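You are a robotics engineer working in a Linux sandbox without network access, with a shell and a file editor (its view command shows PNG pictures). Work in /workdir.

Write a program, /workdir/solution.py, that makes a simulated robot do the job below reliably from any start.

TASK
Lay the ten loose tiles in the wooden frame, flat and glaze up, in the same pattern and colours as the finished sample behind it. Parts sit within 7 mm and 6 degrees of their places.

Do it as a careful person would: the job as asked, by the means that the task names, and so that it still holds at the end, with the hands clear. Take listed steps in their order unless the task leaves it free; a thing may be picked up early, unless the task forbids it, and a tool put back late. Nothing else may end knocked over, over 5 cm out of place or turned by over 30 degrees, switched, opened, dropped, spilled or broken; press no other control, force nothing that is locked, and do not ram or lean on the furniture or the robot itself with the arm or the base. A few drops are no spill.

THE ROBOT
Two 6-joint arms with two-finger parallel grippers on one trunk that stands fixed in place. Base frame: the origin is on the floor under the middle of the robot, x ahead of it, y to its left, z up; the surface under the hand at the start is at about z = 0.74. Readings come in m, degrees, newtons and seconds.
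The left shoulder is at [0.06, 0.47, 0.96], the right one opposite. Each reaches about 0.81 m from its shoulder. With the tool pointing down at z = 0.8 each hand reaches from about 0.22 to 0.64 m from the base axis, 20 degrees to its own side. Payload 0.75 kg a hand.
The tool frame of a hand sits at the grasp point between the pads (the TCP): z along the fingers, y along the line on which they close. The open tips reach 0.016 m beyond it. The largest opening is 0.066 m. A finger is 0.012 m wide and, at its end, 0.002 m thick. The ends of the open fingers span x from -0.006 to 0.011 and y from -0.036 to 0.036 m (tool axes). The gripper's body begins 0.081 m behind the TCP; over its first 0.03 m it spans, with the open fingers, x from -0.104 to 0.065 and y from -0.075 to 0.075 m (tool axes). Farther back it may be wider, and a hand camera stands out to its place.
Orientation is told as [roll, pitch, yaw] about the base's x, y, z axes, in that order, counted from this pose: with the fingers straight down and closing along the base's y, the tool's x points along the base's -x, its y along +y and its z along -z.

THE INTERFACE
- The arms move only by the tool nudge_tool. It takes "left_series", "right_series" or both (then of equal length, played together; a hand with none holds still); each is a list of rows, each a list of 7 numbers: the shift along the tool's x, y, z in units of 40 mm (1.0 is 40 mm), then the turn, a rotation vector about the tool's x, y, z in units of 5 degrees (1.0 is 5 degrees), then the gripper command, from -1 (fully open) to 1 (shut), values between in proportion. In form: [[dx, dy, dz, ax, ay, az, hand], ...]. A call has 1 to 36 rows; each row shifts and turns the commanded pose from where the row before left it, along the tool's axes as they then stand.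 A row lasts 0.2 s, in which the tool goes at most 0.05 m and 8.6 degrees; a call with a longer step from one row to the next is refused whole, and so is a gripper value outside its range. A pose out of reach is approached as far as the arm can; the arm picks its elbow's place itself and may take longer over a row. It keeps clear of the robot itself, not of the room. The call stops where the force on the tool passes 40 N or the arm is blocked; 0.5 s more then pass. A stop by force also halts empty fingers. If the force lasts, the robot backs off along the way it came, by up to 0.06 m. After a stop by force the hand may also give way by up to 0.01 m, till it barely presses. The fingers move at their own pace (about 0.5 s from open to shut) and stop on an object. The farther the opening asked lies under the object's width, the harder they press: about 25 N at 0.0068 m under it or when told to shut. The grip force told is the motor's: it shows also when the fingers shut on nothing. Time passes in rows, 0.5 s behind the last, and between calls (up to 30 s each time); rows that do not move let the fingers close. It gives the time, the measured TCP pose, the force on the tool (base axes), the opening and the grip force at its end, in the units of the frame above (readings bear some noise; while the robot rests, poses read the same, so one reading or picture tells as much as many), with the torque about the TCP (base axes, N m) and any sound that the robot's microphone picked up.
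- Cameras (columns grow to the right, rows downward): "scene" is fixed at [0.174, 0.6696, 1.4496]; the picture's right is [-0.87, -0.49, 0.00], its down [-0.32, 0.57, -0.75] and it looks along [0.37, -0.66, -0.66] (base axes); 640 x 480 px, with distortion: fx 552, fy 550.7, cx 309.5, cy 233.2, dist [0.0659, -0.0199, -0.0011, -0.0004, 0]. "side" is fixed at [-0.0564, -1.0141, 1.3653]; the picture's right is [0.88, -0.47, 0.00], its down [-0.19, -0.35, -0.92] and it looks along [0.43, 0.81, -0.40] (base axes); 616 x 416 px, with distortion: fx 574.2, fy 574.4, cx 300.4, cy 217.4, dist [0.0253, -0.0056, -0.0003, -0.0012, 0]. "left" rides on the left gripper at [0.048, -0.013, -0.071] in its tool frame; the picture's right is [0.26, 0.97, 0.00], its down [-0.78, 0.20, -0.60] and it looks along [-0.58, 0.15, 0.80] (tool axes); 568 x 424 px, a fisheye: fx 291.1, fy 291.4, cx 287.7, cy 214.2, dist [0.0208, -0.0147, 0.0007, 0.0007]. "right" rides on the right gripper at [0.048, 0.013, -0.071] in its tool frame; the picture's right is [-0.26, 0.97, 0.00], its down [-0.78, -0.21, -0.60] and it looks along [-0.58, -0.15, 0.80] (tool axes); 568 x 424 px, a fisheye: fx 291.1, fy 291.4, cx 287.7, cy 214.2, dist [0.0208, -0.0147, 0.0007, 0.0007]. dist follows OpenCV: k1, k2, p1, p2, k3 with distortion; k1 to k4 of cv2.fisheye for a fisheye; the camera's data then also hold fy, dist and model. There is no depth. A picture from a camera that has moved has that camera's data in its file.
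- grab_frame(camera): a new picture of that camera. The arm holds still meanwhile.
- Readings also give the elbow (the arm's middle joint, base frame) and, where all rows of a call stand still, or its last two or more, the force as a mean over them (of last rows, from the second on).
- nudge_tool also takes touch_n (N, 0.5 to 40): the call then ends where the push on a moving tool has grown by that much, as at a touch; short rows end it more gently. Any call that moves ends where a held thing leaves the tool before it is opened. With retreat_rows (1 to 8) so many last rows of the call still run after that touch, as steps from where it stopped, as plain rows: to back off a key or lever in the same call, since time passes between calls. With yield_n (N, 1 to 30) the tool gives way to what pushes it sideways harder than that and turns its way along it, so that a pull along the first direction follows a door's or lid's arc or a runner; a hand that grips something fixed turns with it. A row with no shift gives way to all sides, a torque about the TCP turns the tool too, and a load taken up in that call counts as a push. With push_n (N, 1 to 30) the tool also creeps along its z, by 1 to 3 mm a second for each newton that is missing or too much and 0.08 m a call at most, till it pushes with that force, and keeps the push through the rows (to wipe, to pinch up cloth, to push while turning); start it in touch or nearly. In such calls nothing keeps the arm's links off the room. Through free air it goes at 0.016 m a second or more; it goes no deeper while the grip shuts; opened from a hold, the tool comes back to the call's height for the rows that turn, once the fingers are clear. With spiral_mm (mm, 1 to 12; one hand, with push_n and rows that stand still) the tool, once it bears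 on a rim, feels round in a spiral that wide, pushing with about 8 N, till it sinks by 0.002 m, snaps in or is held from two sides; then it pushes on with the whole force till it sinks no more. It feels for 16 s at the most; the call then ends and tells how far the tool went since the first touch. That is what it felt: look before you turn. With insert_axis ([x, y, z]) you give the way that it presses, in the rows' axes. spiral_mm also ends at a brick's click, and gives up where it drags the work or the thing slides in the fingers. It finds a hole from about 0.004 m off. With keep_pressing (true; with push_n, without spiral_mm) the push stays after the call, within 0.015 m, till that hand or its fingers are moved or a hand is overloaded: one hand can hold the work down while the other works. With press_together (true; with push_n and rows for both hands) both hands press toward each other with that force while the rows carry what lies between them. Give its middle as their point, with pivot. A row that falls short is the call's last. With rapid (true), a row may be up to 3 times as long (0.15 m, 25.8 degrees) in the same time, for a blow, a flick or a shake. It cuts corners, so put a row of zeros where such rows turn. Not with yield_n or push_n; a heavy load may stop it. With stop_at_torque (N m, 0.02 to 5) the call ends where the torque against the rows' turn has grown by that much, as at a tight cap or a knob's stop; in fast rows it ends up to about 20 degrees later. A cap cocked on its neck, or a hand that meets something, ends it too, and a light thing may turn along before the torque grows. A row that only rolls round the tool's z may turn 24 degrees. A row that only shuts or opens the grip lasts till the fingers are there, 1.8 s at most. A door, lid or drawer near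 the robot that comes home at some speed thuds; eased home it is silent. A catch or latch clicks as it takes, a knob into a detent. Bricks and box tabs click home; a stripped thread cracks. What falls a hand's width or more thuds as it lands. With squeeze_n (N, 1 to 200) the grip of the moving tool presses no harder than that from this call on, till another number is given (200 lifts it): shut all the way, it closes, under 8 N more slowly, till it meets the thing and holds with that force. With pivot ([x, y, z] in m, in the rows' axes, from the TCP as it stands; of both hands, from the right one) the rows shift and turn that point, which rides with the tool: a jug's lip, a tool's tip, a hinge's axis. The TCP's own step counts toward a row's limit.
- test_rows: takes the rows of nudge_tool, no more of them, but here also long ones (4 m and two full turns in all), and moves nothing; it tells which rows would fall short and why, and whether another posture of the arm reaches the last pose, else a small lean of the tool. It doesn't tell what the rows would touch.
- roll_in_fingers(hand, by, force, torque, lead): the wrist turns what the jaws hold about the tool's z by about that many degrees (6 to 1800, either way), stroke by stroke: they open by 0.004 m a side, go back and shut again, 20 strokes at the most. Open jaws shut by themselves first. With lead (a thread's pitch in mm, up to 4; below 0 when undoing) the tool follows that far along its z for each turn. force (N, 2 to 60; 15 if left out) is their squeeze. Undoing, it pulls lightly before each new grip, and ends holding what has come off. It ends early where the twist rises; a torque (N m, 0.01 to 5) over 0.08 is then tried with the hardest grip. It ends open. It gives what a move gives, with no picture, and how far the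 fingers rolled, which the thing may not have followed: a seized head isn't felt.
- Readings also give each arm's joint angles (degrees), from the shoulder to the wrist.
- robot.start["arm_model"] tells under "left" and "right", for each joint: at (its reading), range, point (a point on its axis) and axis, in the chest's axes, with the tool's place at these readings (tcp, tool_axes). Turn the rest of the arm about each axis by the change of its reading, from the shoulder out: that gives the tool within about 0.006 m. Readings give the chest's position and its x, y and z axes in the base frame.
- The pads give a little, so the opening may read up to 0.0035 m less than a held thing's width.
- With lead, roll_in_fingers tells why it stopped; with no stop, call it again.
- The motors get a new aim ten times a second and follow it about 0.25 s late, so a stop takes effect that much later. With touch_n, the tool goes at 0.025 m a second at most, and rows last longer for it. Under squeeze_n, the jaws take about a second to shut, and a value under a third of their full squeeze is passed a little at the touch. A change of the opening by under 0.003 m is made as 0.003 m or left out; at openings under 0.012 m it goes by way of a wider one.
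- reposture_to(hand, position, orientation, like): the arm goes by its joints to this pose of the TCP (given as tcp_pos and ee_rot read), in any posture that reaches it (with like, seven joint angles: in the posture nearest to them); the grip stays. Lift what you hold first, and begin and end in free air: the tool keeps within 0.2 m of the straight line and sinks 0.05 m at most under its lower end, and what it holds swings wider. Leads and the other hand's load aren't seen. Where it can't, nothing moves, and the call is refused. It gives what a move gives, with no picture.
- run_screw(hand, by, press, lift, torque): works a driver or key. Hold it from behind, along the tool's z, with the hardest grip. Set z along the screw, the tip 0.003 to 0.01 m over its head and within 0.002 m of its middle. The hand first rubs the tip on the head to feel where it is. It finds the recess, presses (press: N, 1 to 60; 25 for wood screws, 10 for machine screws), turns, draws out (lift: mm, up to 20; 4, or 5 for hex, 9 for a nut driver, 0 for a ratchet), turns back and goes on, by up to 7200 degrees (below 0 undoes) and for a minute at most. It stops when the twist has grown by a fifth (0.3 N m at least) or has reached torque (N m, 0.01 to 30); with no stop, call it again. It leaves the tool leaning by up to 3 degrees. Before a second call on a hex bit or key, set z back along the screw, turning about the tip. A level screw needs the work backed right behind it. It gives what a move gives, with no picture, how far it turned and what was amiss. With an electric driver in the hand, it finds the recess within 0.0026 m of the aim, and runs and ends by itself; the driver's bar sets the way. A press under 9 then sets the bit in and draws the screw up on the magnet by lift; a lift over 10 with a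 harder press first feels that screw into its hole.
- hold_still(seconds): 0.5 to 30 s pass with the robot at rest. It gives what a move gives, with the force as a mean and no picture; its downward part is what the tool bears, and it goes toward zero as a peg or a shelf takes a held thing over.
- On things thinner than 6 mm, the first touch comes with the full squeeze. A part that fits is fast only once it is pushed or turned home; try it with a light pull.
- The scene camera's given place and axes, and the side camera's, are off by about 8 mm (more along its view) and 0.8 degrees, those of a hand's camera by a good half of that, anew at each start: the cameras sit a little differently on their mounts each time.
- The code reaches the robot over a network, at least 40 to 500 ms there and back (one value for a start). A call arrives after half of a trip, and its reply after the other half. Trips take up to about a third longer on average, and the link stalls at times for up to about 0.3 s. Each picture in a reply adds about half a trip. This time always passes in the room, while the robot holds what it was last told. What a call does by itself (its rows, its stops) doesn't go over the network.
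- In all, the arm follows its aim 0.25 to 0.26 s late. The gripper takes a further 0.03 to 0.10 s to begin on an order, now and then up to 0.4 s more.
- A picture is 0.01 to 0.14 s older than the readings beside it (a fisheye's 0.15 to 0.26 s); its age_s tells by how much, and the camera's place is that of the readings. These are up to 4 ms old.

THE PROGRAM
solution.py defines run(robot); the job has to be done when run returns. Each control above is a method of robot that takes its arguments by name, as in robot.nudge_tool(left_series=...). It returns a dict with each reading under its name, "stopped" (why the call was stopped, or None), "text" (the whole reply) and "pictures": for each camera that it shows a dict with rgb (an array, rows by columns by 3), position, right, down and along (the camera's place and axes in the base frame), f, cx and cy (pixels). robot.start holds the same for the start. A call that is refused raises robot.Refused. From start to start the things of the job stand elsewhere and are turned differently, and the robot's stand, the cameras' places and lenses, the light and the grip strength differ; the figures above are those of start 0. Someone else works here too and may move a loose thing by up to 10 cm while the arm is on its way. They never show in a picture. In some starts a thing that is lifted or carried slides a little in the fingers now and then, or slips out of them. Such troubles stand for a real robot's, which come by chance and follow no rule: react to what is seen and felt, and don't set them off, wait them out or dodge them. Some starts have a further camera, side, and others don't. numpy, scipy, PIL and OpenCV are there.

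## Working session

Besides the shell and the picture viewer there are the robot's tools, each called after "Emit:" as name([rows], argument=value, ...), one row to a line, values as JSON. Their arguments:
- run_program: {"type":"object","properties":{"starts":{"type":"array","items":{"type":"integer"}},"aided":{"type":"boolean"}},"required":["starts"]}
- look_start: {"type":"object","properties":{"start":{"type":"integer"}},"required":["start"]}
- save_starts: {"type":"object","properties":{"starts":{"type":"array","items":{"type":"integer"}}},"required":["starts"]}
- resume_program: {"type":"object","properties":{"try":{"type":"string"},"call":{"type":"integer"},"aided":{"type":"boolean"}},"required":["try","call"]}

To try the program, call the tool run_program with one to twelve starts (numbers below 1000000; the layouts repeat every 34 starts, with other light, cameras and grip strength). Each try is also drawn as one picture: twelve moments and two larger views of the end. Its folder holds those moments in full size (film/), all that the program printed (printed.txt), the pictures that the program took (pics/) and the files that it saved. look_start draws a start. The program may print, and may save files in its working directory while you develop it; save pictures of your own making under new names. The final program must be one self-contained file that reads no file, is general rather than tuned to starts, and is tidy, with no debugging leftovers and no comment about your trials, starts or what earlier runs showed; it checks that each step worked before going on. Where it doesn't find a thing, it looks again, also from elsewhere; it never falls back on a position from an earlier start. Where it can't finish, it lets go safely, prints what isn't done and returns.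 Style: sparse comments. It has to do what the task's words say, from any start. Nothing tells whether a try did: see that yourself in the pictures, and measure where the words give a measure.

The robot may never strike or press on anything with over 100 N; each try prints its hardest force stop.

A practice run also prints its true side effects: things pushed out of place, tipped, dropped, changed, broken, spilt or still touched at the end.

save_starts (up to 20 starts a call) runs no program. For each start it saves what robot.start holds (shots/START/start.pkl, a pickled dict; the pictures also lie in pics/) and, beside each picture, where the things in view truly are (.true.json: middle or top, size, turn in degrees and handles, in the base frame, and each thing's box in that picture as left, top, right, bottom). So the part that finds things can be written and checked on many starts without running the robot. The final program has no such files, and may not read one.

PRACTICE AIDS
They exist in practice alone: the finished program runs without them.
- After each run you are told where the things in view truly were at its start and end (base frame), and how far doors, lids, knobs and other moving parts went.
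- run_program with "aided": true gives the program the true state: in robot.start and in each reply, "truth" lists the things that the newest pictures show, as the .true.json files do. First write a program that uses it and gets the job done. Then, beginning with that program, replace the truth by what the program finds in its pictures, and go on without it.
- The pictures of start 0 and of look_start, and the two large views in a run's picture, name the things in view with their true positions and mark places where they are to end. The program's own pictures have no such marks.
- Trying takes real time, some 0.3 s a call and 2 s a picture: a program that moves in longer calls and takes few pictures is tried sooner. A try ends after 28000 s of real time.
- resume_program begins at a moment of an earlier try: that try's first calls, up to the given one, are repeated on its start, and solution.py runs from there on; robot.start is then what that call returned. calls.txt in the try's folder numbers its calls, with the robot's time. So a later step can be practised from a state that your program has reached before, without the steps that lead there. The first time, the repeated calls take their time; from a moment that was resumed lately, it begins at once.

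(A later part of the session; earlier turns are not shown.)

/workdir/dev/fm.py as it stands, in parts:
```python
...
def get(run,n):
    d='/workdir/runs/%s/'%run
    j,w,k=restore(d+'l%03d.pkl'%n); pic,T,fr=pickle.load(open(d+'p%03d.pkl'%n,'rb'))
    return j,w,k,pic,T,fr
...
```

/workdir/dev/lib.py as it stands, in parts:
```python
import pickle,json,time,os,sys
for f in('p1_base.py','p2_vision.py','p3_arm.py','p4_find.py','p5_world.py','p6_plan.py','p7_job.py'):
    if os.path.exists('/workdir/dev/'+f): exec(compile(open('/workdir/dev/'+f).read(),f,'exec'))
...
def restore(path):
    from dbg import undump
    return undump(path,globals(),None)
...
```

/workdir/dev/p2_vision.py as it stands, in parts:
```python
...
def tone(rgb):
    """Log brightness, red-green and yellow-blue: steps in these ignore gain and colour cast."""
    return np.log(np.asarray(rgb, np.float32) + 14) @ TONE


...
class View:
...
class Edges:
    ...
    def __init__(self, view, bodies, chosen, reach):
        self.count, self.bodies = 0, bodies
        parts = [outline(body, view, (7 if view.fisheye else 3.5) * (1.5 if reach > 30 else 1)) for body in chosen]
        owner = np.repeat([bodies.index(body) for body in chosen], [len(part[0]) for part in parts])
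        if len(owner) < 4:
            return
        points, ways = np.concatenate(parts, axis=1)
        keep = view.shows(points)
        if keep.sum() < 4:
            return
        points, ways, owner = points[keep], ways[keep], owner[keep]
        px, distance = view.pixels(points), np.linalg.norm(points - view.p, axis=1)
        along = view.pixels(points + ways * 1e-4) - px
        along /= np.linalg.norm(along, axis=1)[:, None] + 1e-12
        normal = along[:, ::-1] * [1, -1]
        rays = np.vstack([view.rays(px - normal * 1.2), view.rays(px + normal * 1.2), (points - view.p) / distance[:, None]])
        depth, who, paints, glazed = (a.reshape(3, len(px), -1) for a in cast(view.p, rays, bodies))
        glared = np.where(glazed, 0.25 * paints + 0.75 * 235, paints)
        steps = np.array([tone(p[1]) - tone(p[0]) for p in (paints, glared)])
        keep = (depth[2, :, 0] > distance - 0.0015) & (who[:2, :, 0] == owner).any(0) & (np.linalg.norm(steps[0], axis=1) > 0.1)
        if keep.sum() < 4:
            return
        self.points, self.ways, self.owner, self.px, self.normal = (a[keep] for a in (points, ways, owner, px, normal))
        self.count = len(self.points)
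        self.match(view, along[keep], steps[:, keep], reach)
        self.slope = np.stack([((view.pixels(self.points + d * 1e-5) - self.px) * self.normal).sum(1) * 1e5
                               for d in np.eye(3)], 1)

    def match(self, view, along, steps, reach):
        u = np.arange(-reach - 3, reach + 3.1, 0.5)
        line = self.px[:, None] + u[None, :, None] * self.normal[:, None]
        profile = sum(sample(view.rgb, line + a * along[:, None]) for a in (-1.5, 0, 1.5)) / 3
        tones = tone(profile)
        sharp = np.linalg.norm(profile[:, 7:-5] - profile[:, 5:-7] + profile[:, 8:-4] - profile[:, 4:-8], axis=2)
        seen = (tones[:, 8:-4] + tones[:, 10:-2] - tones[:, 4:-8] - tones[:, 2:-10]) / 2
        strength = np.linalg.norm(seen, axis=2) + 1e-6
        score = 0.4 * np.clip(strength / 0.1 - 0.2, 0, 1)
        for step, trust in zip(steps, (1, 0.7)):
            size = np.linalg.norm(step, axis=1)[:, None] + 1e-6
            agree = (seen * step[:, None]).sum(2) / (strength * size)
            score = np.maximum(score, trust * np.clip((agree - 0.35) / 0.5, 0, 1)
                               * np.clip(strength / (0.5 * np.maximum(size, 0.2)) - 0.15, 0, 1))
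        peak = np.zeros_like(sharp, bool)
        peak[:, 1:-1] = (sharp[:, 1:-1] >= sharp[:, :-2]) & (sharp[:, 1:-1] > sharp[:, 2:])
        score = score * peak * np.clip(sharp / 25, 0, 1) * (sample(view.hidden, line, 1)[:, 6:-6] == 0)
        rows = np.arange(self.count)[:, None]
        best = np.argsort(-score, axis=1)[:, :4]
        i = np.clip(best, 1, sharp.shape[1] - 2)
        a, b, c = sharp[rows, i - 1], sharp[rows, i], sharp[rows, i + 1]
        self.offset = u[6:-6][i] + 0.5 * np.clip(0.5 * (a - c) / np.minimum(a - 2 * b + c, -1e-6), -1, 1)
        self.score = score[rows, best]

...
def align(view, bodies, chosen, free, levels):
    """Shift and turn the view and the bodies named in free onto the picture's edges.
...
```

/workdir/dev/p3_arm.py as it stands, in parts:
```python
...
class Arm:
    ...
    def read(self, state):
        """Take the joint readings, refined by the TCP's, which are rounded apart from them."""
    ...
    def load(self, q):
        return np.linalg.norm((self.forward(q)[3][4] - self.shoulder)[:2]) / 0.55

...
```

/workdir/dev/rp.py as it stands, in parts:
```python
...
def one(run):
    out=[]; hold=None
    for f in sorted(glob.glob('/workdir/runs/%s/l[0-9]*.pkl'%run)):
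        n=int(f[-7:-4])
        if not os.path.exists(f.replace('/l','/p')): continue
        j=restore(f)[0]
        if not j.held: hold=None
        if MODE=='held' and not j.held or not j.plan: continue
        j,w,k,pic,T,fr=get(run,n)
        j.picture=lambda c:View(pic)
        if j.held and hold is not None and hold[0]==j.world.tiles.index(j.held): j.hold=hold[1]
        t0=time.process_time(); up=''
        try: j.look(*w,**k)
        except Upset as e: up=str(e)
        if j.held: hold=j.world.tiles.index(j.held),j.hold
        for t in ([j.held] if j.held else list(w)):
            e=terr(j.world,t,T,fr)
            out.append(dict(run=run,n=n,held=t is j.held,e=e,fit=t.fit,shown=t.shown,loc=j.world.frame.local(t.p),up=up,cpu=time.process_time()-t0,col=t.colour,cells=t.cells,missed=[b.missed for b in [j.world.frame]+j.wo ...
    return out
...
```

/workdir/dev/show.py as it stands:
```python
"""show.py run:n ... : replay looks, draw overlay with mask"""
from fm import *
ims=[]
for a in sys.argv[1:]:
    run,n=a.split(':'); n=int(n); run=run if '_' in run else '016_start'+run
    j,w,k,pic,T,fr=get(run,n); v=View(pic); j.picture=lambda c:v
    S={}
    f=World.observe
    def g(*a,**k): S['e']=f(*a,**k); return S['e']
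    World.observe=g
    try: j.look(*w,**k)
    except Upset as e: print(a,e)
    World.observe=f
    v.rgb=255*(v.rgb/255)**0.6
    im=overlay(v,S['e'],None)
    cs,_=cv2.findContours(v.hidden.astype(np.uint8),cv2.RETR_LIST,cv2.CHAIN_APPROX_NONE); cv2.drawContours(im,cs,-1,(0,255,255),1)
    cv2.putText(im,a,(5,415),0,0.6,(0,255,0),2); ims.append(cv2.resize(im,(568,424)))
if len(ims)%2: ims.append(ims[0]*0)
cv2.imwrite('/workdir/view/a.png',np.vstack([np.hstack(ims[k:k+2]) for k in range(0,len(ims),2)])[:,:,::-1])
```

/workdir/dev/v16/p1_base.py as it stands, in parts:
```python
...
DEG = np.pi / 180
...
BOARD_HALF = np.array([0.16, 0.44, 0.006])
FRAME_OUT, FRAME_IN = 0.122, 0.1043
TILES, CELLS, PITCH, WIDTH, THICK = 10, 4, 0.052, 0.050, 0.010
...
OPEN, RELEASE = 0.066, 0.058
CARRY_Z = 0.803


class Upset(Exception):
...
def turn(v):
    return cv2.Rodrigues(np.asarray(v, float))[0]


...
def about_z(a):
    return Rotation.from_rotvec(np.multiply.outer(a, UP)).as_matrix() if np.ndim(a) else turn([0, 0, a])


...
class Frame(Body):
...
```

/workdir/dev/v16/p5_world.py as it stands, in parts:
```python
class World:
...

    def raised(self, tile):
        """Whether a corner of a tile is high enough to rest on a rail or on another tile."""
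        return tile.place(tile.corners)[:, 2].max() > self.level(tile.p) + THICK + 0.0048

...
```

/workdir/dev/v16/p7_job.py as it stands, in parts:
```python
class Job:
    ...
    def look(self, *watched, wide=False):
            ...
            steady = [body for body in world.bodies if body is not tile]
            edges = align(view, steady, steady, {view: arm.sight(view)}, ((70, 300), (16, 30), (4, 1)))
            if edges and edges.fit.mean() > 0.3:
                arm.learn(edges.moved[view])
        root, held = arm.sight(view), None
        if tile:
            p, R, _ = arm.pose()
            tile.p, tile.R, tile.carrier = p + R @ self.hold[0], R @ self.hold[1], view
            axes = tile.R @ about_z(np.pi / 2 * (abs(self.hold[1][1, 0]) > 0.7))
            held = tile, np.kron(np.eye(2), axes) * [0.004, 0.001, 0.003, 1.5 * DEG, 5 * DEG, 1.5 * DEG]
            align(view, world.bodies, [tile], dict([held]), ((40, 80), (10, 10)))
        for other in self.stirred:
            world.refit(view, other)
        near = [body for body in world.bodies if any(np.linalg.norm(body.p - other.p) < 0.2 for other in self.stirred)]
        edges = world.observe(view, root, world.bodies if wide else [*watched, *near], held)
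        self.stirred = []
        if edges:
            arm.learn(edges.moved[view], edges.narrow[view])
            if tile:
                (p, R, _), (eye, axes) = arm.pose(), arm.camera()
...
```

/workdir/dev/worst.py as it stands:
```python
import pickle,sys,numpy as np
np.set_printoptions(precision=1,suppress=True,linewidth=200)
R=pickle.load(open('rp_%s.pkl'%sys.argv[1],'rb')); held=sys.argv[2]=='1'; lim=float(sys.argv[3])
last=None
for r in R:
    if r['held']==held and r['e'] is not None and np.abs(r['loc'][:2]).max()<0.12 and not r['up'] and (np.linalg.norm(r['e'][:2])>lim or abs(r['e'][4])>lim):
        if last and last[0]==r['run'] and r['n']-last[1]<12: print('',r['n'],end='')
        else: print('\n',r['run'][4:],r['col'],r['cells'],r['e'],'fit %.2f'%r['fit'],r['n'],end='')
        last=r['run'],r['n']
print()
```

View /workdir/view/a.png

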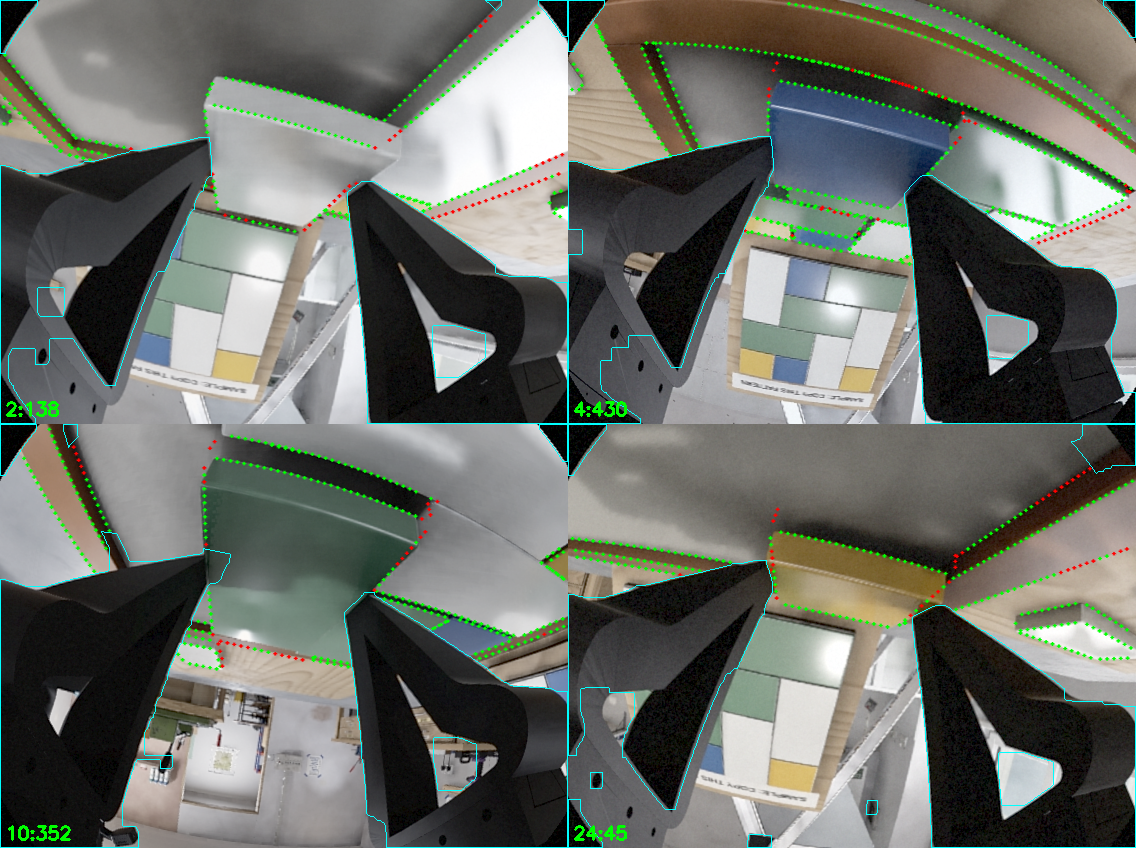

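```bash
cd /workdir/dev; cat > ed.py <<'E'
def sub(f,a,b):
    s=open(f).read(); assert s.count(a)==1,(f,a,s.count(a)); open(f,'w').write(s.replace(a,b))
E
python3 - <<'E'
from ed import sub
sub('p2_vision.py','''        glared = np.where(glazed, 0.25 * paints + 0.75 * 235, paints)
        steps = np.array([tone(p[1]) - tone(p[0]) for p in (paints, glared)])
        keep = (depth[2, :, 0] > distance - 0.0015) & (who[:2, :, 0] == owner).any(0) & (np.linalg.norm(steps[0], axis=1) > 0.1)
''','''        own, held = who[..., 0] == owner, np.array([body.carrier is view for body in bodies])[owner]
        glared = np.where(glazed, 0.25 * paints + 0.75 * 235, paints)
        shaded = np.where((held & ~own)[..., None], 0.2 * paints, paints)
        steps = np.array([tone(p[1]) - tone(p[0]) for p in (paints, glared, shaded)])
        keep = (depth[2, :, 0] > distance - 0.0015) & (np.linalg.norm(steps[0], axis=1) > 0.1)
        keep &= np.where(held, own[0] != own[1], own[0] | own[1])
''')
sub('p2_vision.py','zip(steps, (1, 0.7))','zip(steps, (1, 0.7, 1))')
E
python3 rp.py m2 held '016_start*'; python3 worst.py m2 1 3.5
```

```text
held 724 rms [1.33 1.31 0.97 0.61 0.85] xy pct50/90/99 [1.09 2.81 5.86] >2.5: 84 tilt>3: 11 fit 0.70 cpu 0.07
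upsets [('start11', 303)] missed 46 frame missed 5

 start11 yellow 1 [ 3.5  1.3 -1.4 -1.   0.8] fit 0.79 41 44
 start11 yellow 1 [ 4.9  0.3  1.6  0.7 -1.3] fit 0.59 293 297 300
 start11 green 2 [-0.8 -0.6 -4.2  2.6 -3.7] fit 0.27 363 365
 start11 green 2 [-1.  -0.9 -4.7  3.3 -4.1] fit 0.28 377 380 383
 start11 green 2 [-1.9  6.4 -0.3  0.8 -0.1] fit 0.73 410 413
 start13 yellow 1 [ 3.4  1.5 -1.6 -0.1 -0.3] fit 0.35 50 53 61 64 67 70 73 76 80 82 86 89 92 95 98 101
 start2 green 2 [-0.4  5.5  1.   1.  -1.9] fit 0.82 337 340
 start2 green 2 [-0.4  3.9  0.5  0.7  0.4] fit 0.67 367 371 374 377
 start24 yellow 1 [ 3.6  0.9 -1.3 -1.   0.4] fit 0.71 43 45 48 51
 start24 yellow 1 [ 0.9  0.1 -3.8 -0.7 -6.2] fit 0.18 310 312
 start24 green 2 [ 0.6  4.6  0.5 -0.1 -0.7] fit 0.62 462
 start3 green 2 [-1.   5.2 -2.3  0.6 -0.2] fit 0.61 377
 start3 green 2 [-0.2  5.3  1.1 -0.6 -1. ] fit 0.56 403
 start6 yellow 1 [ 3.5  1.1 -1.8 -0.8 -0.5] fit 0.74 64 70
 start6 yellow 1 [-1.2  0.4 -1.7 -1.3 -4.6] fit 0.19 326
 start6 green 2 [ 0.6  4.9 -0.8 -0.6  0.3] fit 0.75 446 450 453 456
 start7 yellow 1 [ 3.4  1.1 -0.6 -0.5 -0.1] fit 0.49 65
 start7 green 2 [-0.1  5.1 -0.4  0.1 -2.3] fit 0.62 313 316 319 322
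 start7 green 2 [-0.2  4.6  0.7 -0.6 -0.8] fit 0.65 336 340 343 346
 start9 green 2 [-0.9  1.2 -3.2 -0.8  3.8] fit 0.61 353
 start9 green 2 [-0.6  3.6  0.7  0.7 -1.2] fit 0.62 467 471 474 477 480
```

```bash
cd /workdir/dev; python3 show.py 24:45 11:297 11:380 6:450 7:343 24:310
```

```text
(no output)
```

View /workdir/view/a.png

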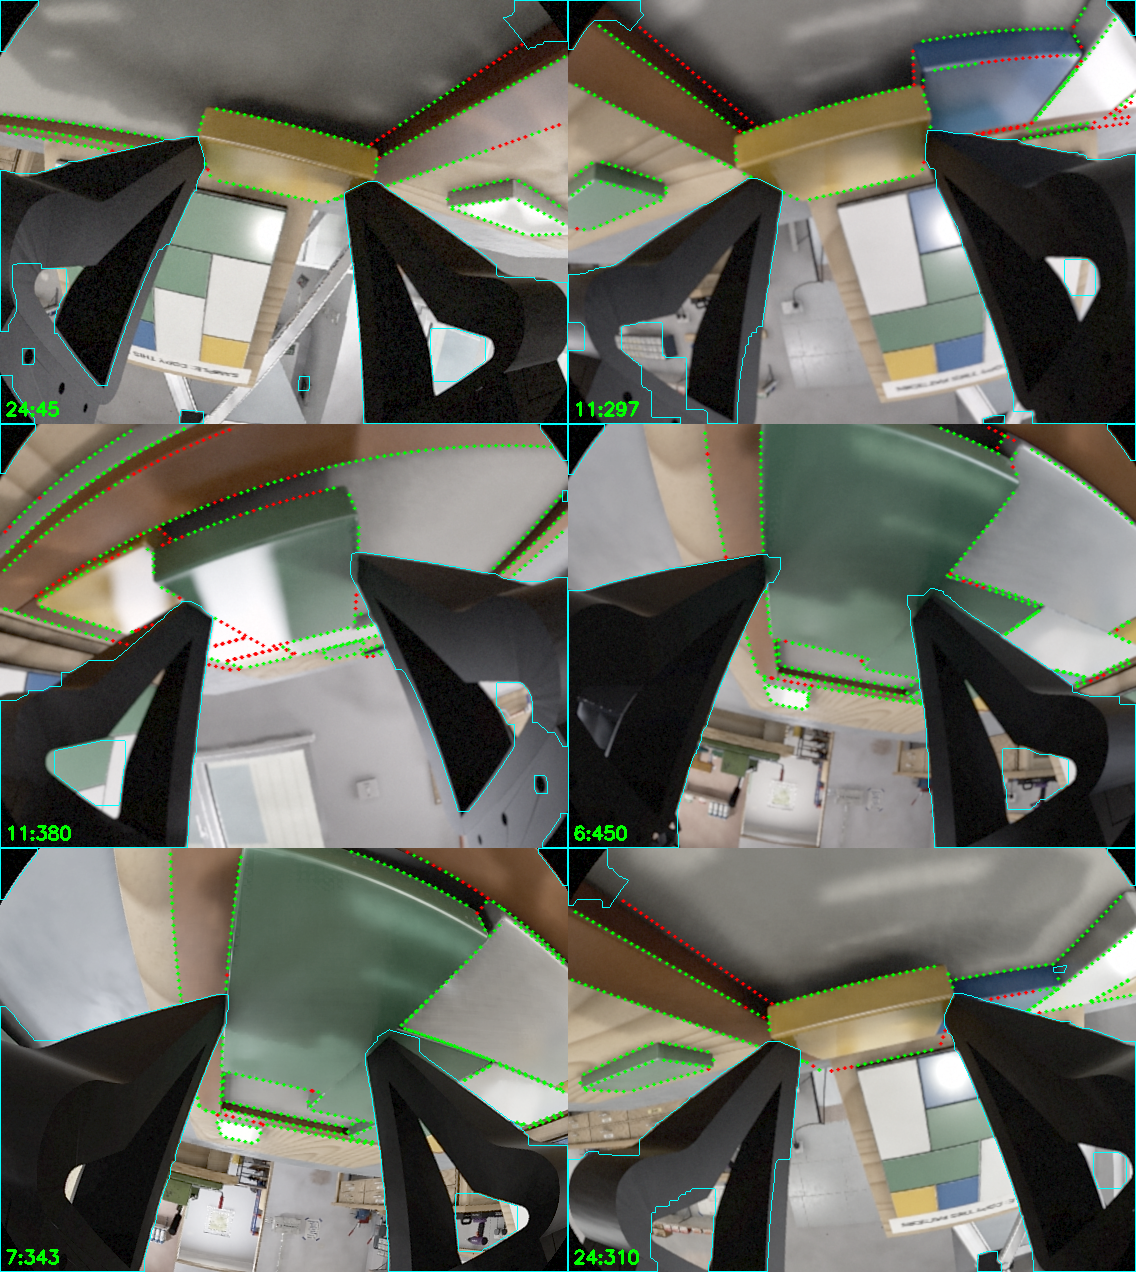

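```bash
cd /workdir/dev; python3 - <<'E'
from ed import sub
sub('p7_job.py','''            axes = tile.R @ about_z(np.pi / 2 * (abs(self.hold[1][1, 0]) > 0.7))
            held = tile, np.kron(np.eye(2), axes) * [0.004, 0.001, 0.003, 1.5 * DEG, 5 * DEG, 1.5 * DEG]
            align(view, world.bodies, [tile], dict([held]), ((40, 80), (10, 10)))
''','''            held = tile, world.refit_held(view, tile, p, R[:, 1])
''')
sub('p5_world.py','''    def raised(self, tile):
''','''    def refit_held(self, view, tile, grip, across):
        """Let a held tile slide and swing between the pads if that fits clearly better; gives the root of its pose covariance."""
        axes = np.array([np.cross(across, tile.R[:, 2]), across, tile.R[:, 2]]).T
        twists = np.block([[axes, np.cross(axes.T, tile.p - grip).T], [np.zeros((3, 3)), axes]])
        still = twists * [0.0012, 0.0007, 0.001, DEG, 1.5 * DEG, DEG]
        moved = twists * [0.005, 0.001, 0.003, 1.5 * DEG, 6 * DEG, 1.5 * DEG]
        before, options = (tile.p, tile.R), []
        for root, levels, handicap in ((still, ((8, 10), (3, 1)), 0), (moved, ((45, 150), (10, 10), (3, 1)), HANDICAP)):
            tile.p, tile.R = before
            edges = align(view, self.bodies, [tile], {tile: root}, levels)
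            options.append((edges.fit.mean() - handicap if edges else -handicap, tile.p, tile.R))
        _, tile.p, tile.R = max(options, key=lambda option: option[0])
        return still

    def raised(self, tile):
''')
sub('p1_base.py','CARRY_Z = 0.803\n','CARRY_Z = 0.803\nimport os; HANDICAP=float(os.environ.get("H",0.1))\n')
E
for h in 0.05 0.1 0.2; do H=$h python3 rp.py m3_$h held '016_start*'; done; python3 worst.py m3_0.1 1 3.5
```

```text
held 724 rms [1.33 0.92 0.82 0.5  0.55] xy pct50/90/99 [1.04 2.32 5.2 ] >2.5: 58 tilt>3: 0 fit 0.70 cpu 0.08
upsets [('start11', 303)] missed 44 frame missed 5
held 724 rms [1.33 0.92 0.82 0.5  0.55] xy pct50/90/99 [1.04 2.32 5.2 ] >2.5: 58 tilt>3: 0 fit 0.70 cpu 0.08
upsets [('start11', 303)] missed 44 frame missed 5
held 724 rms [1.33 0.86 0.82 0.51 0.58] xy pct50/90/99 [1.04 2.27 5.11] >2.5: 55 tilt>3: 1 fit 0.70 cpu 0.08
upsets [('start11', 303)] missed 44 frame missed 5

 start11 yellow 1 [ 3.5  1.4 -1.4 -0.9  0.7] fit 0.80 41 44
 start11 yellow 1 [ 5.   0.3  1.6  0.7 -1.3] fit 0.59 293 297 300
 start13 yellow 1 [ 3.   1.8 -1.8  0.1 -0.9] fit 0.43 47 50 53 61 64 67 70 73 76 80 82 86 89 92 95 98 101
 start2 green 2 [-0.4  5.5  1.   1.  -1.9] fit 0.82 337 340
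 start2 green 2 [-0.4  3.9  0.6  0.7  0.4] fit 0.68 367 371 374 377
 start24 yellow 1 [ 3.6  0.9 -1.3 -1.   0.4] fit 0.70 43 45 48 51
 start6 yellow 1 [ 3.5  1.1 -1.8 -0.8 -0.5] fit 0.74 64 70
```

```bash
cd /workdir/dev; grep -A12 '"wooden frame"' ../shots/0/pics/000_scene.true.json | tr -d '\n ' | cut -c1-400; echo
python3 - <<'E'
from ed import sub
sub('rp.py','''        j.picture=lambda c:View(pic)
''','''        j.picture=lambda c:View(pic); j.world.frame.parts=Frame(np.zeros(3),0).parts
''')
sub('p1_base.py','import os; HANDICAP=float(os.environ.get("H",0.1))\n','import os; HANDICAP=float(os.environ.get("H",0.1)); exec(os.environ.get("X",""))\n')
E
for x in "FRAME_IN=0.1040" "FRAME_IN=0.1046" "FRAME_OUT=0.1223" "RAIL_Z=0.7705" "RAIL_Z=0.7715"; do echo $x; X=$x python3 rp.py x held '016_start*' | head -1; done
```

```text
{"time_s":0.0,"things":[{"name":"oblongtile","centre":[0.465,0.245,0.757],"size":[0.102,0.05,0.01],"yaw":-87.0,"tilt":0,"foot_top_z":[0.752,0.762],"box":[250,312,310,376]},{"name":"squaretile","centre":[0.5,0.36,0.757],"size":[0.05,0.05,0.01],"yaw":-85.0,"tilt":0,"foot_top_z":[0.752,0.762],"box":[192,371,241,416]},{"name":"oblongtile","centre":[0.55,-0.225,0.757],"size":[0.102,0.05,0.01],"yaw":-92

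FRAME_IN=0.1040
held 724 rms [1.45 1.   0.85 0.52 0.57] xy pct50/90/99 [1.16 2.5  5.6 ] >2.5: 73 tilt>3: 1 fit 0.70 cpu 0.08
FRAME_IN=0.1046
held 724 rms [1.22 0.83 0.79 0.49 0.56] xy pct50/90/99 [0.96 2.14 4.67] >2.5: 49 tilt>3: 1 fit 0.70 cpu 0.08
FRAME_OUT=0.1223
held 724 rms [1.4  0.92 0.87 0.52 0.57] xy pct50/90/99 [1.04 2.38 5.48] >2.5: 63 tilt>3: 1 fit 0.70 cpu 0.08
RAIL_Z=0.7705
held 724 rms [1.31 0.95 0.79 0.49 0.56] xy pct50/90/99 [1.05 2.24 5.28] >2.5: 57 tilt>3: 1 fit 0.70 cpu 0.08
RAIL_Z=0.7715
held 724 rms [1.48 0.96 0.96 0.52 0.56] xy pct50/90/99 [1.11 2.54 5.66] >2.5: 74 tilt>3: 0 fit 0.70 cpu 0.07
```

```bash
cd /workdir/dev; python3 - <<'E'
import json
T=json.load(open('../shots/0/pics/000_scene.true.json'))['things']
print([t for t in T if 'tile' not in t['name']])
E
for x in "FRAME_IN=0.105" "FRAME_IN=0.1055" "FRAME_IN=0.105;FRAME_OUT=0.1215" "FRAME_IN=0.105;RAIL_Z=0.7706" "FRAME_IN=0.1046;FRAME_OUT=0.1216;RAIL_Z=0.7707"; do echo $x; X=$x python3 rp.py x all '016_start*' | head -2; done
```

```text
[{'name': 'wooden frame', 'centre': [0.545, 0.01, 0.761], 'size': [0.244, 0.244, 0.019], 'yaw': -90.0, 'tilt': 0, 'foot_top_z': [0.752, 0.771], 'box': [217, 176, 397, 304]}]
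FRAME_IN=0.105
held 724 rms [1.11 0.79 0.76 0.48 0.54] xy pct50/90/99 [0.9  1.93 4.19] >2.5: 39 tilt>3: 0 fit 0.70 cpu 0.07
lying 404 rms [1.31 0.89 0.55 0.65 0.64] xy pct50/90/99 [0.99 1.87 7.28] >2.5: 19 tilt>3: 8 fit 0.63 cpu 0.07
FRAME_IN=0.1055
held 725 rms [1.12 0.83 0.76 0.46 0.53] xy pct50/90/99 [0.97 1.99 4.09] >2.5: 42 tilt>3: 0 fit 0.70 cpu 0.08
lying 404 rms [1.38 0.91 0.53 0.66 0.64] xy pct50/90/99 [1.09 1.96 7.03] >2.5: 23 tilt>3: 8 fit 0.63 cpu 0.07
FRAME_IN=0.105;FRAME_OUT=0.1215
held 724 rms [1.12 0.88 0.74 0.46 0.53] xy pct50/90/99 [0.98 2.05 4.25] >2.5: 37 tilt>3: 0 fit 0.70 cpu 0.08
lying 404 rms [1.3  0.89 0.54 0.67 0.64] xy pct50/90/99 [0.95 1.87 6.74] >2.5: 21 tilt>3: 8 fit 0.63 cpu 0.07
FRAME_IN=0.105;RAIL_Z=0.7706
held 724 rms [1.15 0.86 0.77 0.48 0.54] xy pct50/90/99 [0.91 2.11 4.32] >2.5: 47 tilt>3: 0 fit 0.70 cpu 0.07
lying 404 rms [1.26 0.93 0.55 0.66 0.64] xy pct50/90/99 [0.94 1.91 7.2 ] >2.5: 18 tilt>3: 8 fit 0.63 cpu 0.07
FRAME_IN=0.1046;FRAME_OUT=0.1216;RAIL_Z=0.7707
held 724 rms [1.17 0.95 0.78 0.48 0.54] xy pct50/90/99 [1.03 2.11 4.63] >2.5: 49 tilt>3: 0 fit 0.70 cpu 0.07
lying 404 rms [1.25 0.96 0.56 0.65 0.64] xy pct50/90/99 [0.93 1.98 7.38] >2.5: 21 tilt>3: 8 fit 0.63 cpu 0.07
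```

```bash
cd /workdir/dev; python3 - <<'E'
from lib import *
import glob,collections
C=collections.Counter()
for run in sorted(glob.glob('/workdir/runs/01[56]_start*')):
    seen=set()
    for f in sorted(glob.glob(run+'/p[0-9]*.pkl')):
        pic,T,fr=pickle.load(open(f,'rb'))
        if not fr or not T or not any(x['name']=='wooden frame' for x in T) or fr['yaw']!=-90 or fr['centre'][0] not in(0.545,0.595) or fr['centre'][1] not in(0.01,-0.04): continue
        for x in T:
            if 'tile' in x['name'] and 'sample' not in x['name'] and x['centre'][2]==0.769 and x['tilt']==0:
                d=np.round((np.array(x['centre'])-fr['centre'])[:2]*1e3); a=x['yaw']*DEG
                h=np.array(x['size'][:2])*500
                ext=np.abs(d)+np.abs(about_z(a)[:2,:2])@h
                seen.add((tuple(d),x['yaw'],tuple(np.round(ext,1))))
    for d,y,e in seen:
        for v in e:
            if v>103.4 and y%90==0: C[v]+=1
print(sorted(C.items()))
E
```

```text
[(np.float64(104.0), 61), (np.float64(105.0), 6)]
```

```bash
cd /workdir/dev; sed -i 's/FRAME_OUT, FRAME_IN = 0.122, 0.1043/FRAME_OUT, FRAME_IN = 0.122, 0.1049/' p1_base.py; python3 rp.py m4 all '016_start*' '015_start*'; python3 worst.py m4 1 3.2;  python3 worst.py m4 0 2.8
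```

```text
held 956 rms [1.08 0.79 0.84 0.48 0.59] xy pct50/90/99 [0.9  1.9  4.23] >2.5: 53 tilt>3: 2 fit 0.69 cpu 0.07
lying 530 rms [1.22 0.92 0.52 0.61 0.62] xy pct50/90/99 [0.99 1.95 5.76] >2.5: 22 tilt>3: 9 fit 0.64 cpu 0.07
upsets [('start11', 167), ('start11', 303), ('start13', 438), ('start3', 347), ('start6', 430), ('start8', 293), ('start1', 19), ('start1', 53), ('start5', 141)] missed 91 frame missed 32

 start11 yellow 1 [ 4.   1.3  2.4  0.7 -1.2] fit 0.59 293 297 300
 start13 yellow 1 [ 5.1 -0.  -1.4 -0.3 -0.9] fit 0.41 53
 start13 yellow 1 [ 3.3  0.7 -1.7 -0.5 -0.7] fit 0.62 67 73 76 80 86 89 92 95 98 101
 start2 green 2 [-0.   5.5  0.9  0.9 -1.9] fit 0.82 337 340 343
 start2 green 2 [-0.4  4.5  0.6  0.7  0.3] fit 0.68 367 371 374 377
 start24 yellow 1 [ 3.5  0.6 -1.5 -0.9  0.9] fit 0.62 45 48 51
 start6 yellow 1 [ 3.3  0.7 -1.2 -0.6  0.4] fit 0.71 70
 start14 white 2 [-0.1 -3.9 -0.1  0.1 -0. ] fit 0.61 99
 start14 white 2 [ 0.6  0.5 -4.2 -0.4 -4. ] fit 0.16 153
 start14 green 2 [-0.1 -0.  -4.6  0.2 -4.4] fit 0.09 529
 start5 yellow 1 [-0.6  3.4 -0.4  0.6 -1.1] fit 0.79 35

 start11 white 2 [-14.3   1.8   4.    1.2   4. ] fit 0.38 200 206 210 216
 start13 yellow 1 [ 1.8 -0.2 -2.7 -0.7 -4.6] fit 0.53 104
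 start13 white 2 [-0.5  3.2  0.  -0.9  0. ] fit 0.69 195
 start2 green 2 [-0.6 -4.   0.   2.3  0. ] fit 0.33 321
 start24 green 2 [5.3 1.1 0.  2.2 0. ] fit 0.48 573 584
 start24 white 2 [4.2 0.2 0.  0.4 0. ] fit 0.95 608
 start3 green 2 [-6.3 -3.8  3.  -5.8  4. ] fit 0.35 443
 start4 yellow 1 [-0.1  0.5 -0.7 -0.7 -3.7] fit 0.54 273 275
 start4 green 2 [-0.  -5.9  3.   0.2  4. ] fit 0.33 312
 start6 green 2 [-1.6  3.3  0.   1.4 -0. ] fit 0.37 389
 start7 yellow 1 [-3.8 -0.   0.1 -0.5  0.5] fit 0.40 243 249
 start9 green 2 [ 0.5 -3.1  0.   1.3  0. ] fit 0.26 376
 start1 blue 1 [-0.9 -3.4  0.   0.1  0. ] fit 0.47 213
 start14 green 2 [ 1.   3.8  0.  -1.5  0. ] fit 0.40 704
 start5 white 2 [-1.7 -2.6  0.3  0.5 -0.4] fit 0.81 188
 start5 yellow 1 [ 0.4 -0.3 -2.5  0.3 -5.9] fit 0.51 230
```

```bash
cd /workdir/dev; python3 show.py 13:73 2:337 2:371 11:206 3:443 4:312
```

```text
(no output)
```

View /workdir/view/a.png

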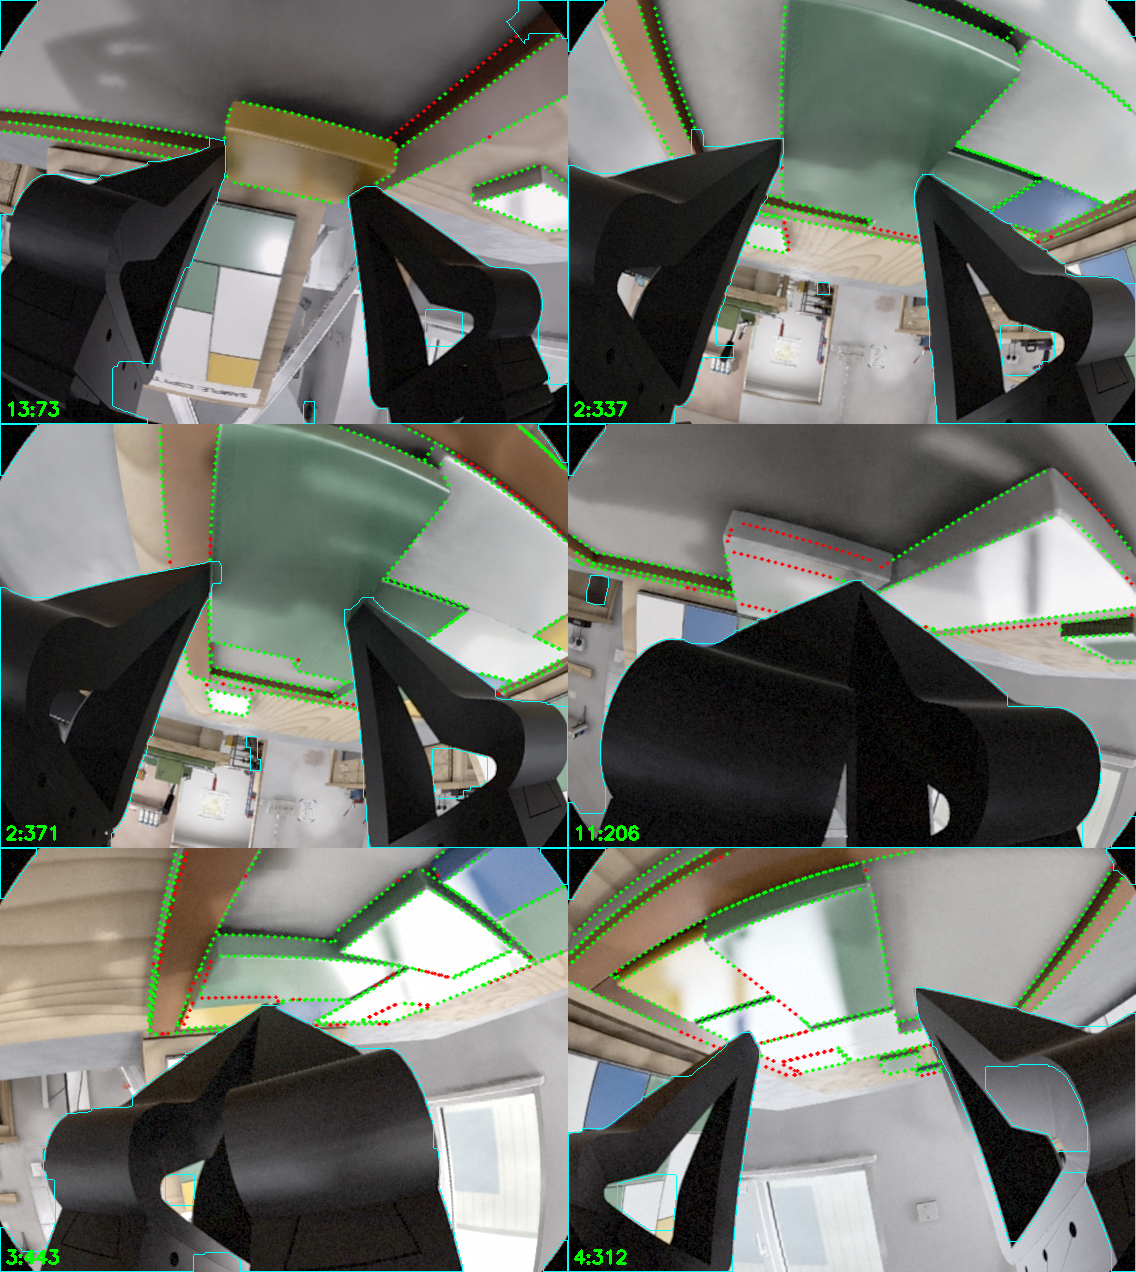

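```bash
cd /workdir/dev; python3 - <<'E'
from ed import sub
sub('p2_vision.py','''        keep = (depth[2, :, 0] > distance - 0.0015) & (np.linalg.norm(steps[0], axis=1) > 0.1)
        keep &= np.where(held, own[0] != own[1], own[0] | own[1])
''','''        keep = (depth[2, :, 0] > distance - 0.0015) & own[:2].any(0) & (np.linalg.norm(steps[0], axis=1) > 0.1)
        steps[:, held & own[:2].all(0)] = 0  # the faces of a held tile are lit alike, so only its bevel shows
''')
sub('rp.py','''        t0=time.process_time(); up=''
''','''        if os.environ.get('PERT') and j.held:
            if hold is None: pass
            else: j.hold=restore(f)[0].hold
            g=np.random.default_rng(n); Q=turn([0,g.normal()*5*DEG,0]); ax=j.hold[1][:,0] if abs(j.hold[1][1,0])<0.7 else j.hold[1][:,1]
            j.hold=Q@(j.hold[0]+ax*g.normal()*0.005+j.hold[1][:,2]*g.normal()*0.0015),Q@j.hold[1]
        t0=time.process_time(); up=''
''')
E
python3 rp.py m5 held '016_start*' '015_start*'; python3 worst.py m5 1 3.2; for h in 0.04 0.1; do H=$h PERT=1 python3 rp.py m5p held '016_start*' | head -1; done;  H=0.04 python3 rp.py m5 held '016_start*' '015_start*' | head -1
```

```text
held 956 rms [1.21 0.71 0.93 0.54 0.83] xy pct50/90/99 [0.99 2.19 3.8 ] >2.5: 71 tilt>3: 11 fit 0.55 cpu 0.08
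upsets [('start11', 303)] missed 47 frame missed 8

 start11 yellow 1 [ 3.4  1.5  2.7  0.7 -0.9] fit 0.47 293 297 300
 start13 yellow 1 [ 4.5 -0.4 -1.1 -1.1 -0.6] fit 0.57 53
 start13 yellow 1 [ 3.4  0.7 -1.4 -1.2 -0.6] fit 0.58 73 76
 start13 yellow 1 [ 3.4  1.1 -1.8 -1.5  0.7] fit 0.60 89 92 98 101
 start24 yellow 1 [ 3.2  0.6 -1.4 -1.   0.7] fit 0.58 45 51
 start24 white 2 [-5.1  0.4  0.4 -0.8 -0.2] fit 0.53 166 170 173 176 179
 start3 white 2 [-3.2 -0.4  0.3 -0.9 -0. ] fit 0.49 164 168
 start4 white 2 [-3.3  0.2  0.3 -0.4  0.6] fit 0.72 152 158
 start6 yellow 1 [-3.3  0.5  0.3 -0.5 -0.5] fit 0.60 317
 start8 white 2 [-3.7 -1.2  0.6 -0.6  0.3] fit 0.52 157
 start9 green 2 [-1.5 -0.3 -4.   1.9  5. ] fit 0.41 136 139 141 143 146 150
 start1 white 2 [-3.5 -0.8  0.1 -0.8 -0.2] fit 0.47 150 160 166
 start14 white 2 [-0.3 -3.9  0.1  0.   0.1] fit 0.62 99
 start14 white 2 [-0.2  3.9 -3.  -2.3 -4.9] fit 0.15 153
 start14 green 2 [-0.4  0.  -4.6 -0.1 -4.4] fit 0.11 529 538 542
 start5 yellow 1 [-1.   3.5 -0.2  1.  -0.6] fit 0.57 35
 start5 green 2 [-0.6 -2.1 -1.3  1.9  4.1] fit 0.45 126
held 724 rms [1.79 1.36 1.41 0.76 1.88] xy pct50/90/99 [1.12 3.62 8.03] >2.5: 132 tilt>3: 64 fit 0.52 cpu 0.08
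held 724 rms [1.91 1.51 1.42 0.77 1.87] xy pct50/90/99 [1.17 4.11 8.63] >2.5: 150 tilt>3: 66 fit 0.51 cpu 0.08
held 956 rms [1.37 0.93 1.41 0.61 1.15] xy pct50/90/99 [1.01 2.43 6.38] >2.5: 90 tilt>3: 21 fit 0.55 cpu 0.08
```

```bash
cd /workdir/dev; python3 - <<'E'
from ed import sub
sub('p2_vision.py','''        keep = (depth[2, :, 0] > distance - 0.0015) & own[:2].any(0) & (np.linalg.norm(steps[0], axis=1) > 0.1)
        steps[:, held & own[:2].all(0)] = 0  # the faces of a held tile are lit alike, so only its bevel shows
''','''        keep = (depth[2, :, 0] > distance - 0.0015) & (np.linalg.norm(steps[0], axis=1) > 0.1)
        keep &= np.where(held, own[0] != own[1], own[0] | own[1])  # a held tile's faces are lit alike: only its outline counts
''')
E
for h in 0.05 0.12; do H=$h PERT=1 python3 rp.py m5p held '016_start*' | head -1; done; python3 worst.py m5p 1 4.5
```

```text
held 724 rms [1.74 1.77 1.31 0.69 1.74] xy pct50/90/99 [ 1.1   4.37 10.66] >2.5: 144 tilt>3: 51 fit 0.66 cpu 0.08
held 724 rms [1.87 1.82 1.37 0.7  1.74] xy pct50/90/99 [ 1.14  4.47 12.  ] >2.5: 158 tilt>3: 54 fit 0.65 cpu 0.08

 start10 yellow 1 [ 5.1 -0.8 -3.8 -0.3 -3.2] fit 0.36 34
 start10 white 2 [ 0.  -5.3  0.9  0.2 -0.3] fit 0.90 96 102 105
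 start10 white 2 [-4.5  1.7 -2.1  0.5 -3.7] fit 0.39 133
 start10 green 2 [-0.1 -5.6 -1.8  1.4  5.3] fit 0.30 261 263
 start10 green 2 [  1.2 -13.1   4.2   0.5  -1.3] fit 0.44 289
 start10 green 2 [-1.9 -1.9 -8.1  2.7  6. ] fit 0.32 304 306
 start10 green 2 [-0.1 -5.4 -3.2  2.8 -8.9] fit 0.19 324
 start10 green 2 [ 1.4  4.5  0.9  0.7 -0.8] fit 0.62 388
 start11 yellow 1 [ 0.6  0.5 -3.4 -0.6 -7.4] fit 0.17 35
 start11 white 2 [-4.6  0.   0.5 -1.1 -0.5] fit 0.71 92
 start11 white 2 [ 0.  -4.8  1.3  0.2  0.4] fit 0.88 116
 start11 yellow 1 [ 6.6  0.1  0.2 -0.1 -0.3] fit 0.51 297
 start11 yellow 1 [ 4.6  0.6 -1.8  0.4 -2. ] fit 0.23 320 323
 start11 green 2 [-1.  -1.6 -4.9  2.5 -5.5] fit 0.31 365
 start11 green 2 [-1.1  5.8  0.4 -0.2 -0.7] fit 0.56 400 404 413
 start11 blue 1 [-11.5   0.4  -0.7   1.6   0.5] fit 0.43 464
 start13 yellow 1 [ 5.8  0.1 -1.7 -0.2 -1.1] fit 0.38 53
 start13 yellow 1 [  4.3   0.8  -5.3  -1.  -10. ] fit 0.23 76 82 86 92 101
 start13 white 2 [ 0.8  5.3 -1.2 -1.2 -2.2] fit 0.25 198 200
 start13 white 2 [-9.2 -0.8 -0.2 -2.2  2.4] fit 0.33 217
 start13 yellow 1 [-8.4 -1.2  1.4 -0.2 -2.1] fit 0.30 301
 start13 green 2 [-0.8  3.8 -2.7  0.3 -4.6] fit 0.57 367
 start2 white 2 [-5.6  1.  -1.3 -1.5 -4. ] fit 0.53 146
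 start2 yellow 1 [ -8.6   0.7  -2.2   0.7 -10.2] fit 0.00 235 239
 start2 green 2 [-0.1  4.6  0.6 -0.1 -0.3] fit 0.36 292
 start2 white 2 [-4.7  0.7  1.1  0.5 -1.7] fit 0.83 446
 start24 yellow 1 [ 5.3 -1.6 -2.3 -0.1 -2.1] fit 0.40 34
 start24 white 2 [  0.3 -14.8  -0.6  -0.6   0.3] fit 0.58 141
 start24 blue 1 [-2.8 -0.9  5.1 -0.3 -9.6] fit 0.07 227
 start24 green 2 [-0.1 10.7 -1.4  0.1 -3.4] fit 0.57 425
 start24 blue 1 [ 0.9 -3.5  1.   0.1 -4.6] fit 0.32 525
 start3 yellow 1 [ 0.2 -0.  -3.5 -1.7 -7.7] fit 0.28 36
 start3 blue 1 [-10.3   0.   -1.6  -1.6  -8.9] fit 0.14 233 235 239
 start3 green 2 [  0.3 -12.2   1.8  -0.2  -1. ] fit 0.29 319 324 333
 start3 green 2 [ 0.2  7.1  0.8  0.5 -0.8] fit 0.61 364 368
 start4 green 2 [-0.6 -6.1 -2.   1.3 -7.5] fit 0.26 309
 start4 green 2 [-0.7  8.6 -0.5 -0.2  0.2] fit 0.74 346
 start4 green 2 [ 0.4  6.1  1.5  0.5 -0.8] fit 0.62 400 408
 start4 blue 1 [-4.6  0.5 -2.4  0.6 -9.5] fit 0.60 430
 start4 white 2 [-4.4  1.2  0.5  0.7 -1. ] fit 0.83 479
 start6 white 2 [12.2  0.3 -0.2 -0.3  0.8] fit 0.00 102 107
 start6 white 2 [ 0.4 -5.1  0.6 -0.  -0.8] fit 0.83 131
 start6 blue 1 [-4.9  0.3 -5.4  0.3 -9.1] fit 0.39 235
 start6 yellow 1 [ 6.9  1.1 -3.8 -0.8 -4.2] fit 0.07 323 326
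 start6 green 2 [ 0.6  4.9 -0.8 -0.6  0.3] fit 0.75 446 453 456
 start7 yellow 1 [ 0.1  0.2 -3.1 -0.4 -6.5] fit 0.33 59 65
 start7 white 2 [-5.  -0.8  0.6 -1.5 -0.8] fit 0.63 107
 start7 white 2 [-0.  -5.6  0.9  0.1 -0.4] fit 0.81 130
 start7 white 2 [-6.5  0.1 -0.4 -1.  -4.2] fit 0.45 156
 start7 yellow 1 [-6.4 -1.4  3.1  0.5  0.1] fit 0.24 229 238
 start7 green 2 [ 0.5  7.9 -0.9  0.2 -0.1] fit 0.26 279
 start7 green 2 [-0.2  7.7  1.4 -0.4 -1.3] fit 0.78 319
 start7 blue 1 [ 6.5  0.4 -1.1  1.2 -3.7] fit 0.57 368
 start8 yellow 1 [-2.7  1.1 -2.1 -0.2 -6.9] fit 0.18 36
 start8 white 2 [-0.7 13.3 -2.7  0.5 -8.1] fit 0.18 125
 start8 blue 1 [ 0.4 -1.2 -0.2 -0.7 -5.5] fit 0.21 192
 start8 green 2 [ 1.3 -4.7 -3.7 -2.5 -4.6] fit 0.27 375
 start8 green 2 [-2.3 -6.2 -0.9  0.   0.9] fit 0.57 450
 start9 blue 1 [-12.3   1.2  -1.1  -0.3  -7.2] fit 0.49 102 108
 start9 green 2 [-1.  11.4 -1.8  0.8 -5.5] fit 0.23 127
 start9 green 2 [-2.4  4.8 -5.4  3.4 -1. ] fit 0.31 139 141 146 150
 start9 green 2 [-0.7  9.5 -4.  -1.4  0.6] fit 0.30 353
 start9 green 2 [-0.6 -8.4 -1.6  0.9 -2. ] fit 0.62 467
```

```bash
cd /workdir/dev; python3 - <<'E'
from ed import sub
sub('p5_world.py','''        moved = twists * [0.005, 0.001, 0.003, 1.5 * DEG, 6 * DEG, 1.5 * DEG]
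        before, options = (tile.p, tile.R), []
        for root, levels, handicap in ((still, ((8, 10), (3, 1)), 0), (moved, ((45, 150), (10, 10), (3, 1)), HANDICAP)):
            tile.p, tile.R = before
            edges = align(view, self.bodies, [tile], {tile: root}, levels)
            options.append((edges.fit.mean() - handicap if edges else -handicap, tile.p, tile.R))
''','''        moved = twists * MOVED
        (p, R), options = (tile.p, tile.R), []
        for root, slide, swing in [(still, 0, 0)] + [(moved, *change) for change in CHANGES]:
            Q = turn(across * swing)
            tile.p, tile.R = grip + Q @ (p + axes[:, 0] * slide - grip), Q @ R
            edges = align(view, self.bodies, [tile], {tile: root}, ((8, 10), (3, 1)) if root is still else LEVELS)
            options.append(((edges.fit.mean() if edges else 0) - HANDICAP * (root is moved) - K * abs(slide), tile.p, tile.R))
''')
sub('p1_base.py','exec(os.environ.get("X",""))','K=0; MOVED=[0.005, 0.001, 0.003, 1.5 * DEG, 6 * DEG, 1.5 * DEG]; CHANGES=[(0,0)]; LEVELS=((45, 150), (10, 10), (3, 1)); exec(os.environ.get("X",""))')
E
export H=0.08
for x in "CHANGES=list(itertools.product((-.007,0,.007),(-.1,0,.1)));LEVELS=((20,30),(6,5),(3,1));MOVED=[.003,.001,.002,.02,.06,.02]" "CHANGES=list(itertools.product((-.012,-.006,0,.006,.012),(-.1,0,.1)));LEVELS=((16,20),(4,1));MOVED=[.003,.001,.002,.02,.06,.02];K=5" ; do echo $x;  X=$x PERT=1 python3 rp.py m6p held '016_start*' | head -1;  X=$x python3 rp.py m6 held '016_start*' | head -1; done
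```

```text
CHANGES=list(itertools.product((-.007,0,.007),(-.1,0,.1)));LEVELS=((20,30),(6,5),(3,1));MOVED=[.003,.001,.002,.02,.06,.02]
held 724 rms [1.3  1.03 1.   0.61 0.95] xy pct50/90/99 [0.96 2.29 5.9 ] >2.5: 61 tilt>3: 14 fit 0.69 cpu 0.14
held 724 rms [1.24 0.76 0.75 0.48 0.73] xy pct50/90/99 [0.91 1.95 5.02] >2.5: 40 tilt>3: 3 fit 0.70 cpu 0.14
CHANGES=list(itertools.product((-.012,-.006,0,.006,.012),(-.1,0,.1)));LEVELS=((16,20),(4,1));MOVED=[.003,.001,.002,.02,.06,.02];K=5
held 724 rms [1.31 1.08 1.14 0.62 1.06] xy pct50/90/99 [0.97 2.41 6.09] >2.5: 70 tilt>3: 17 fit 0.69 cpu 0.16
held 724 rms [1.13 0.69 0.77 0.48 0.52] xy pct50/90/99 [0.9  1.9  4.17] >2.5: 35 tilt>3: 0 fit 0.70 cpu 0.16
```

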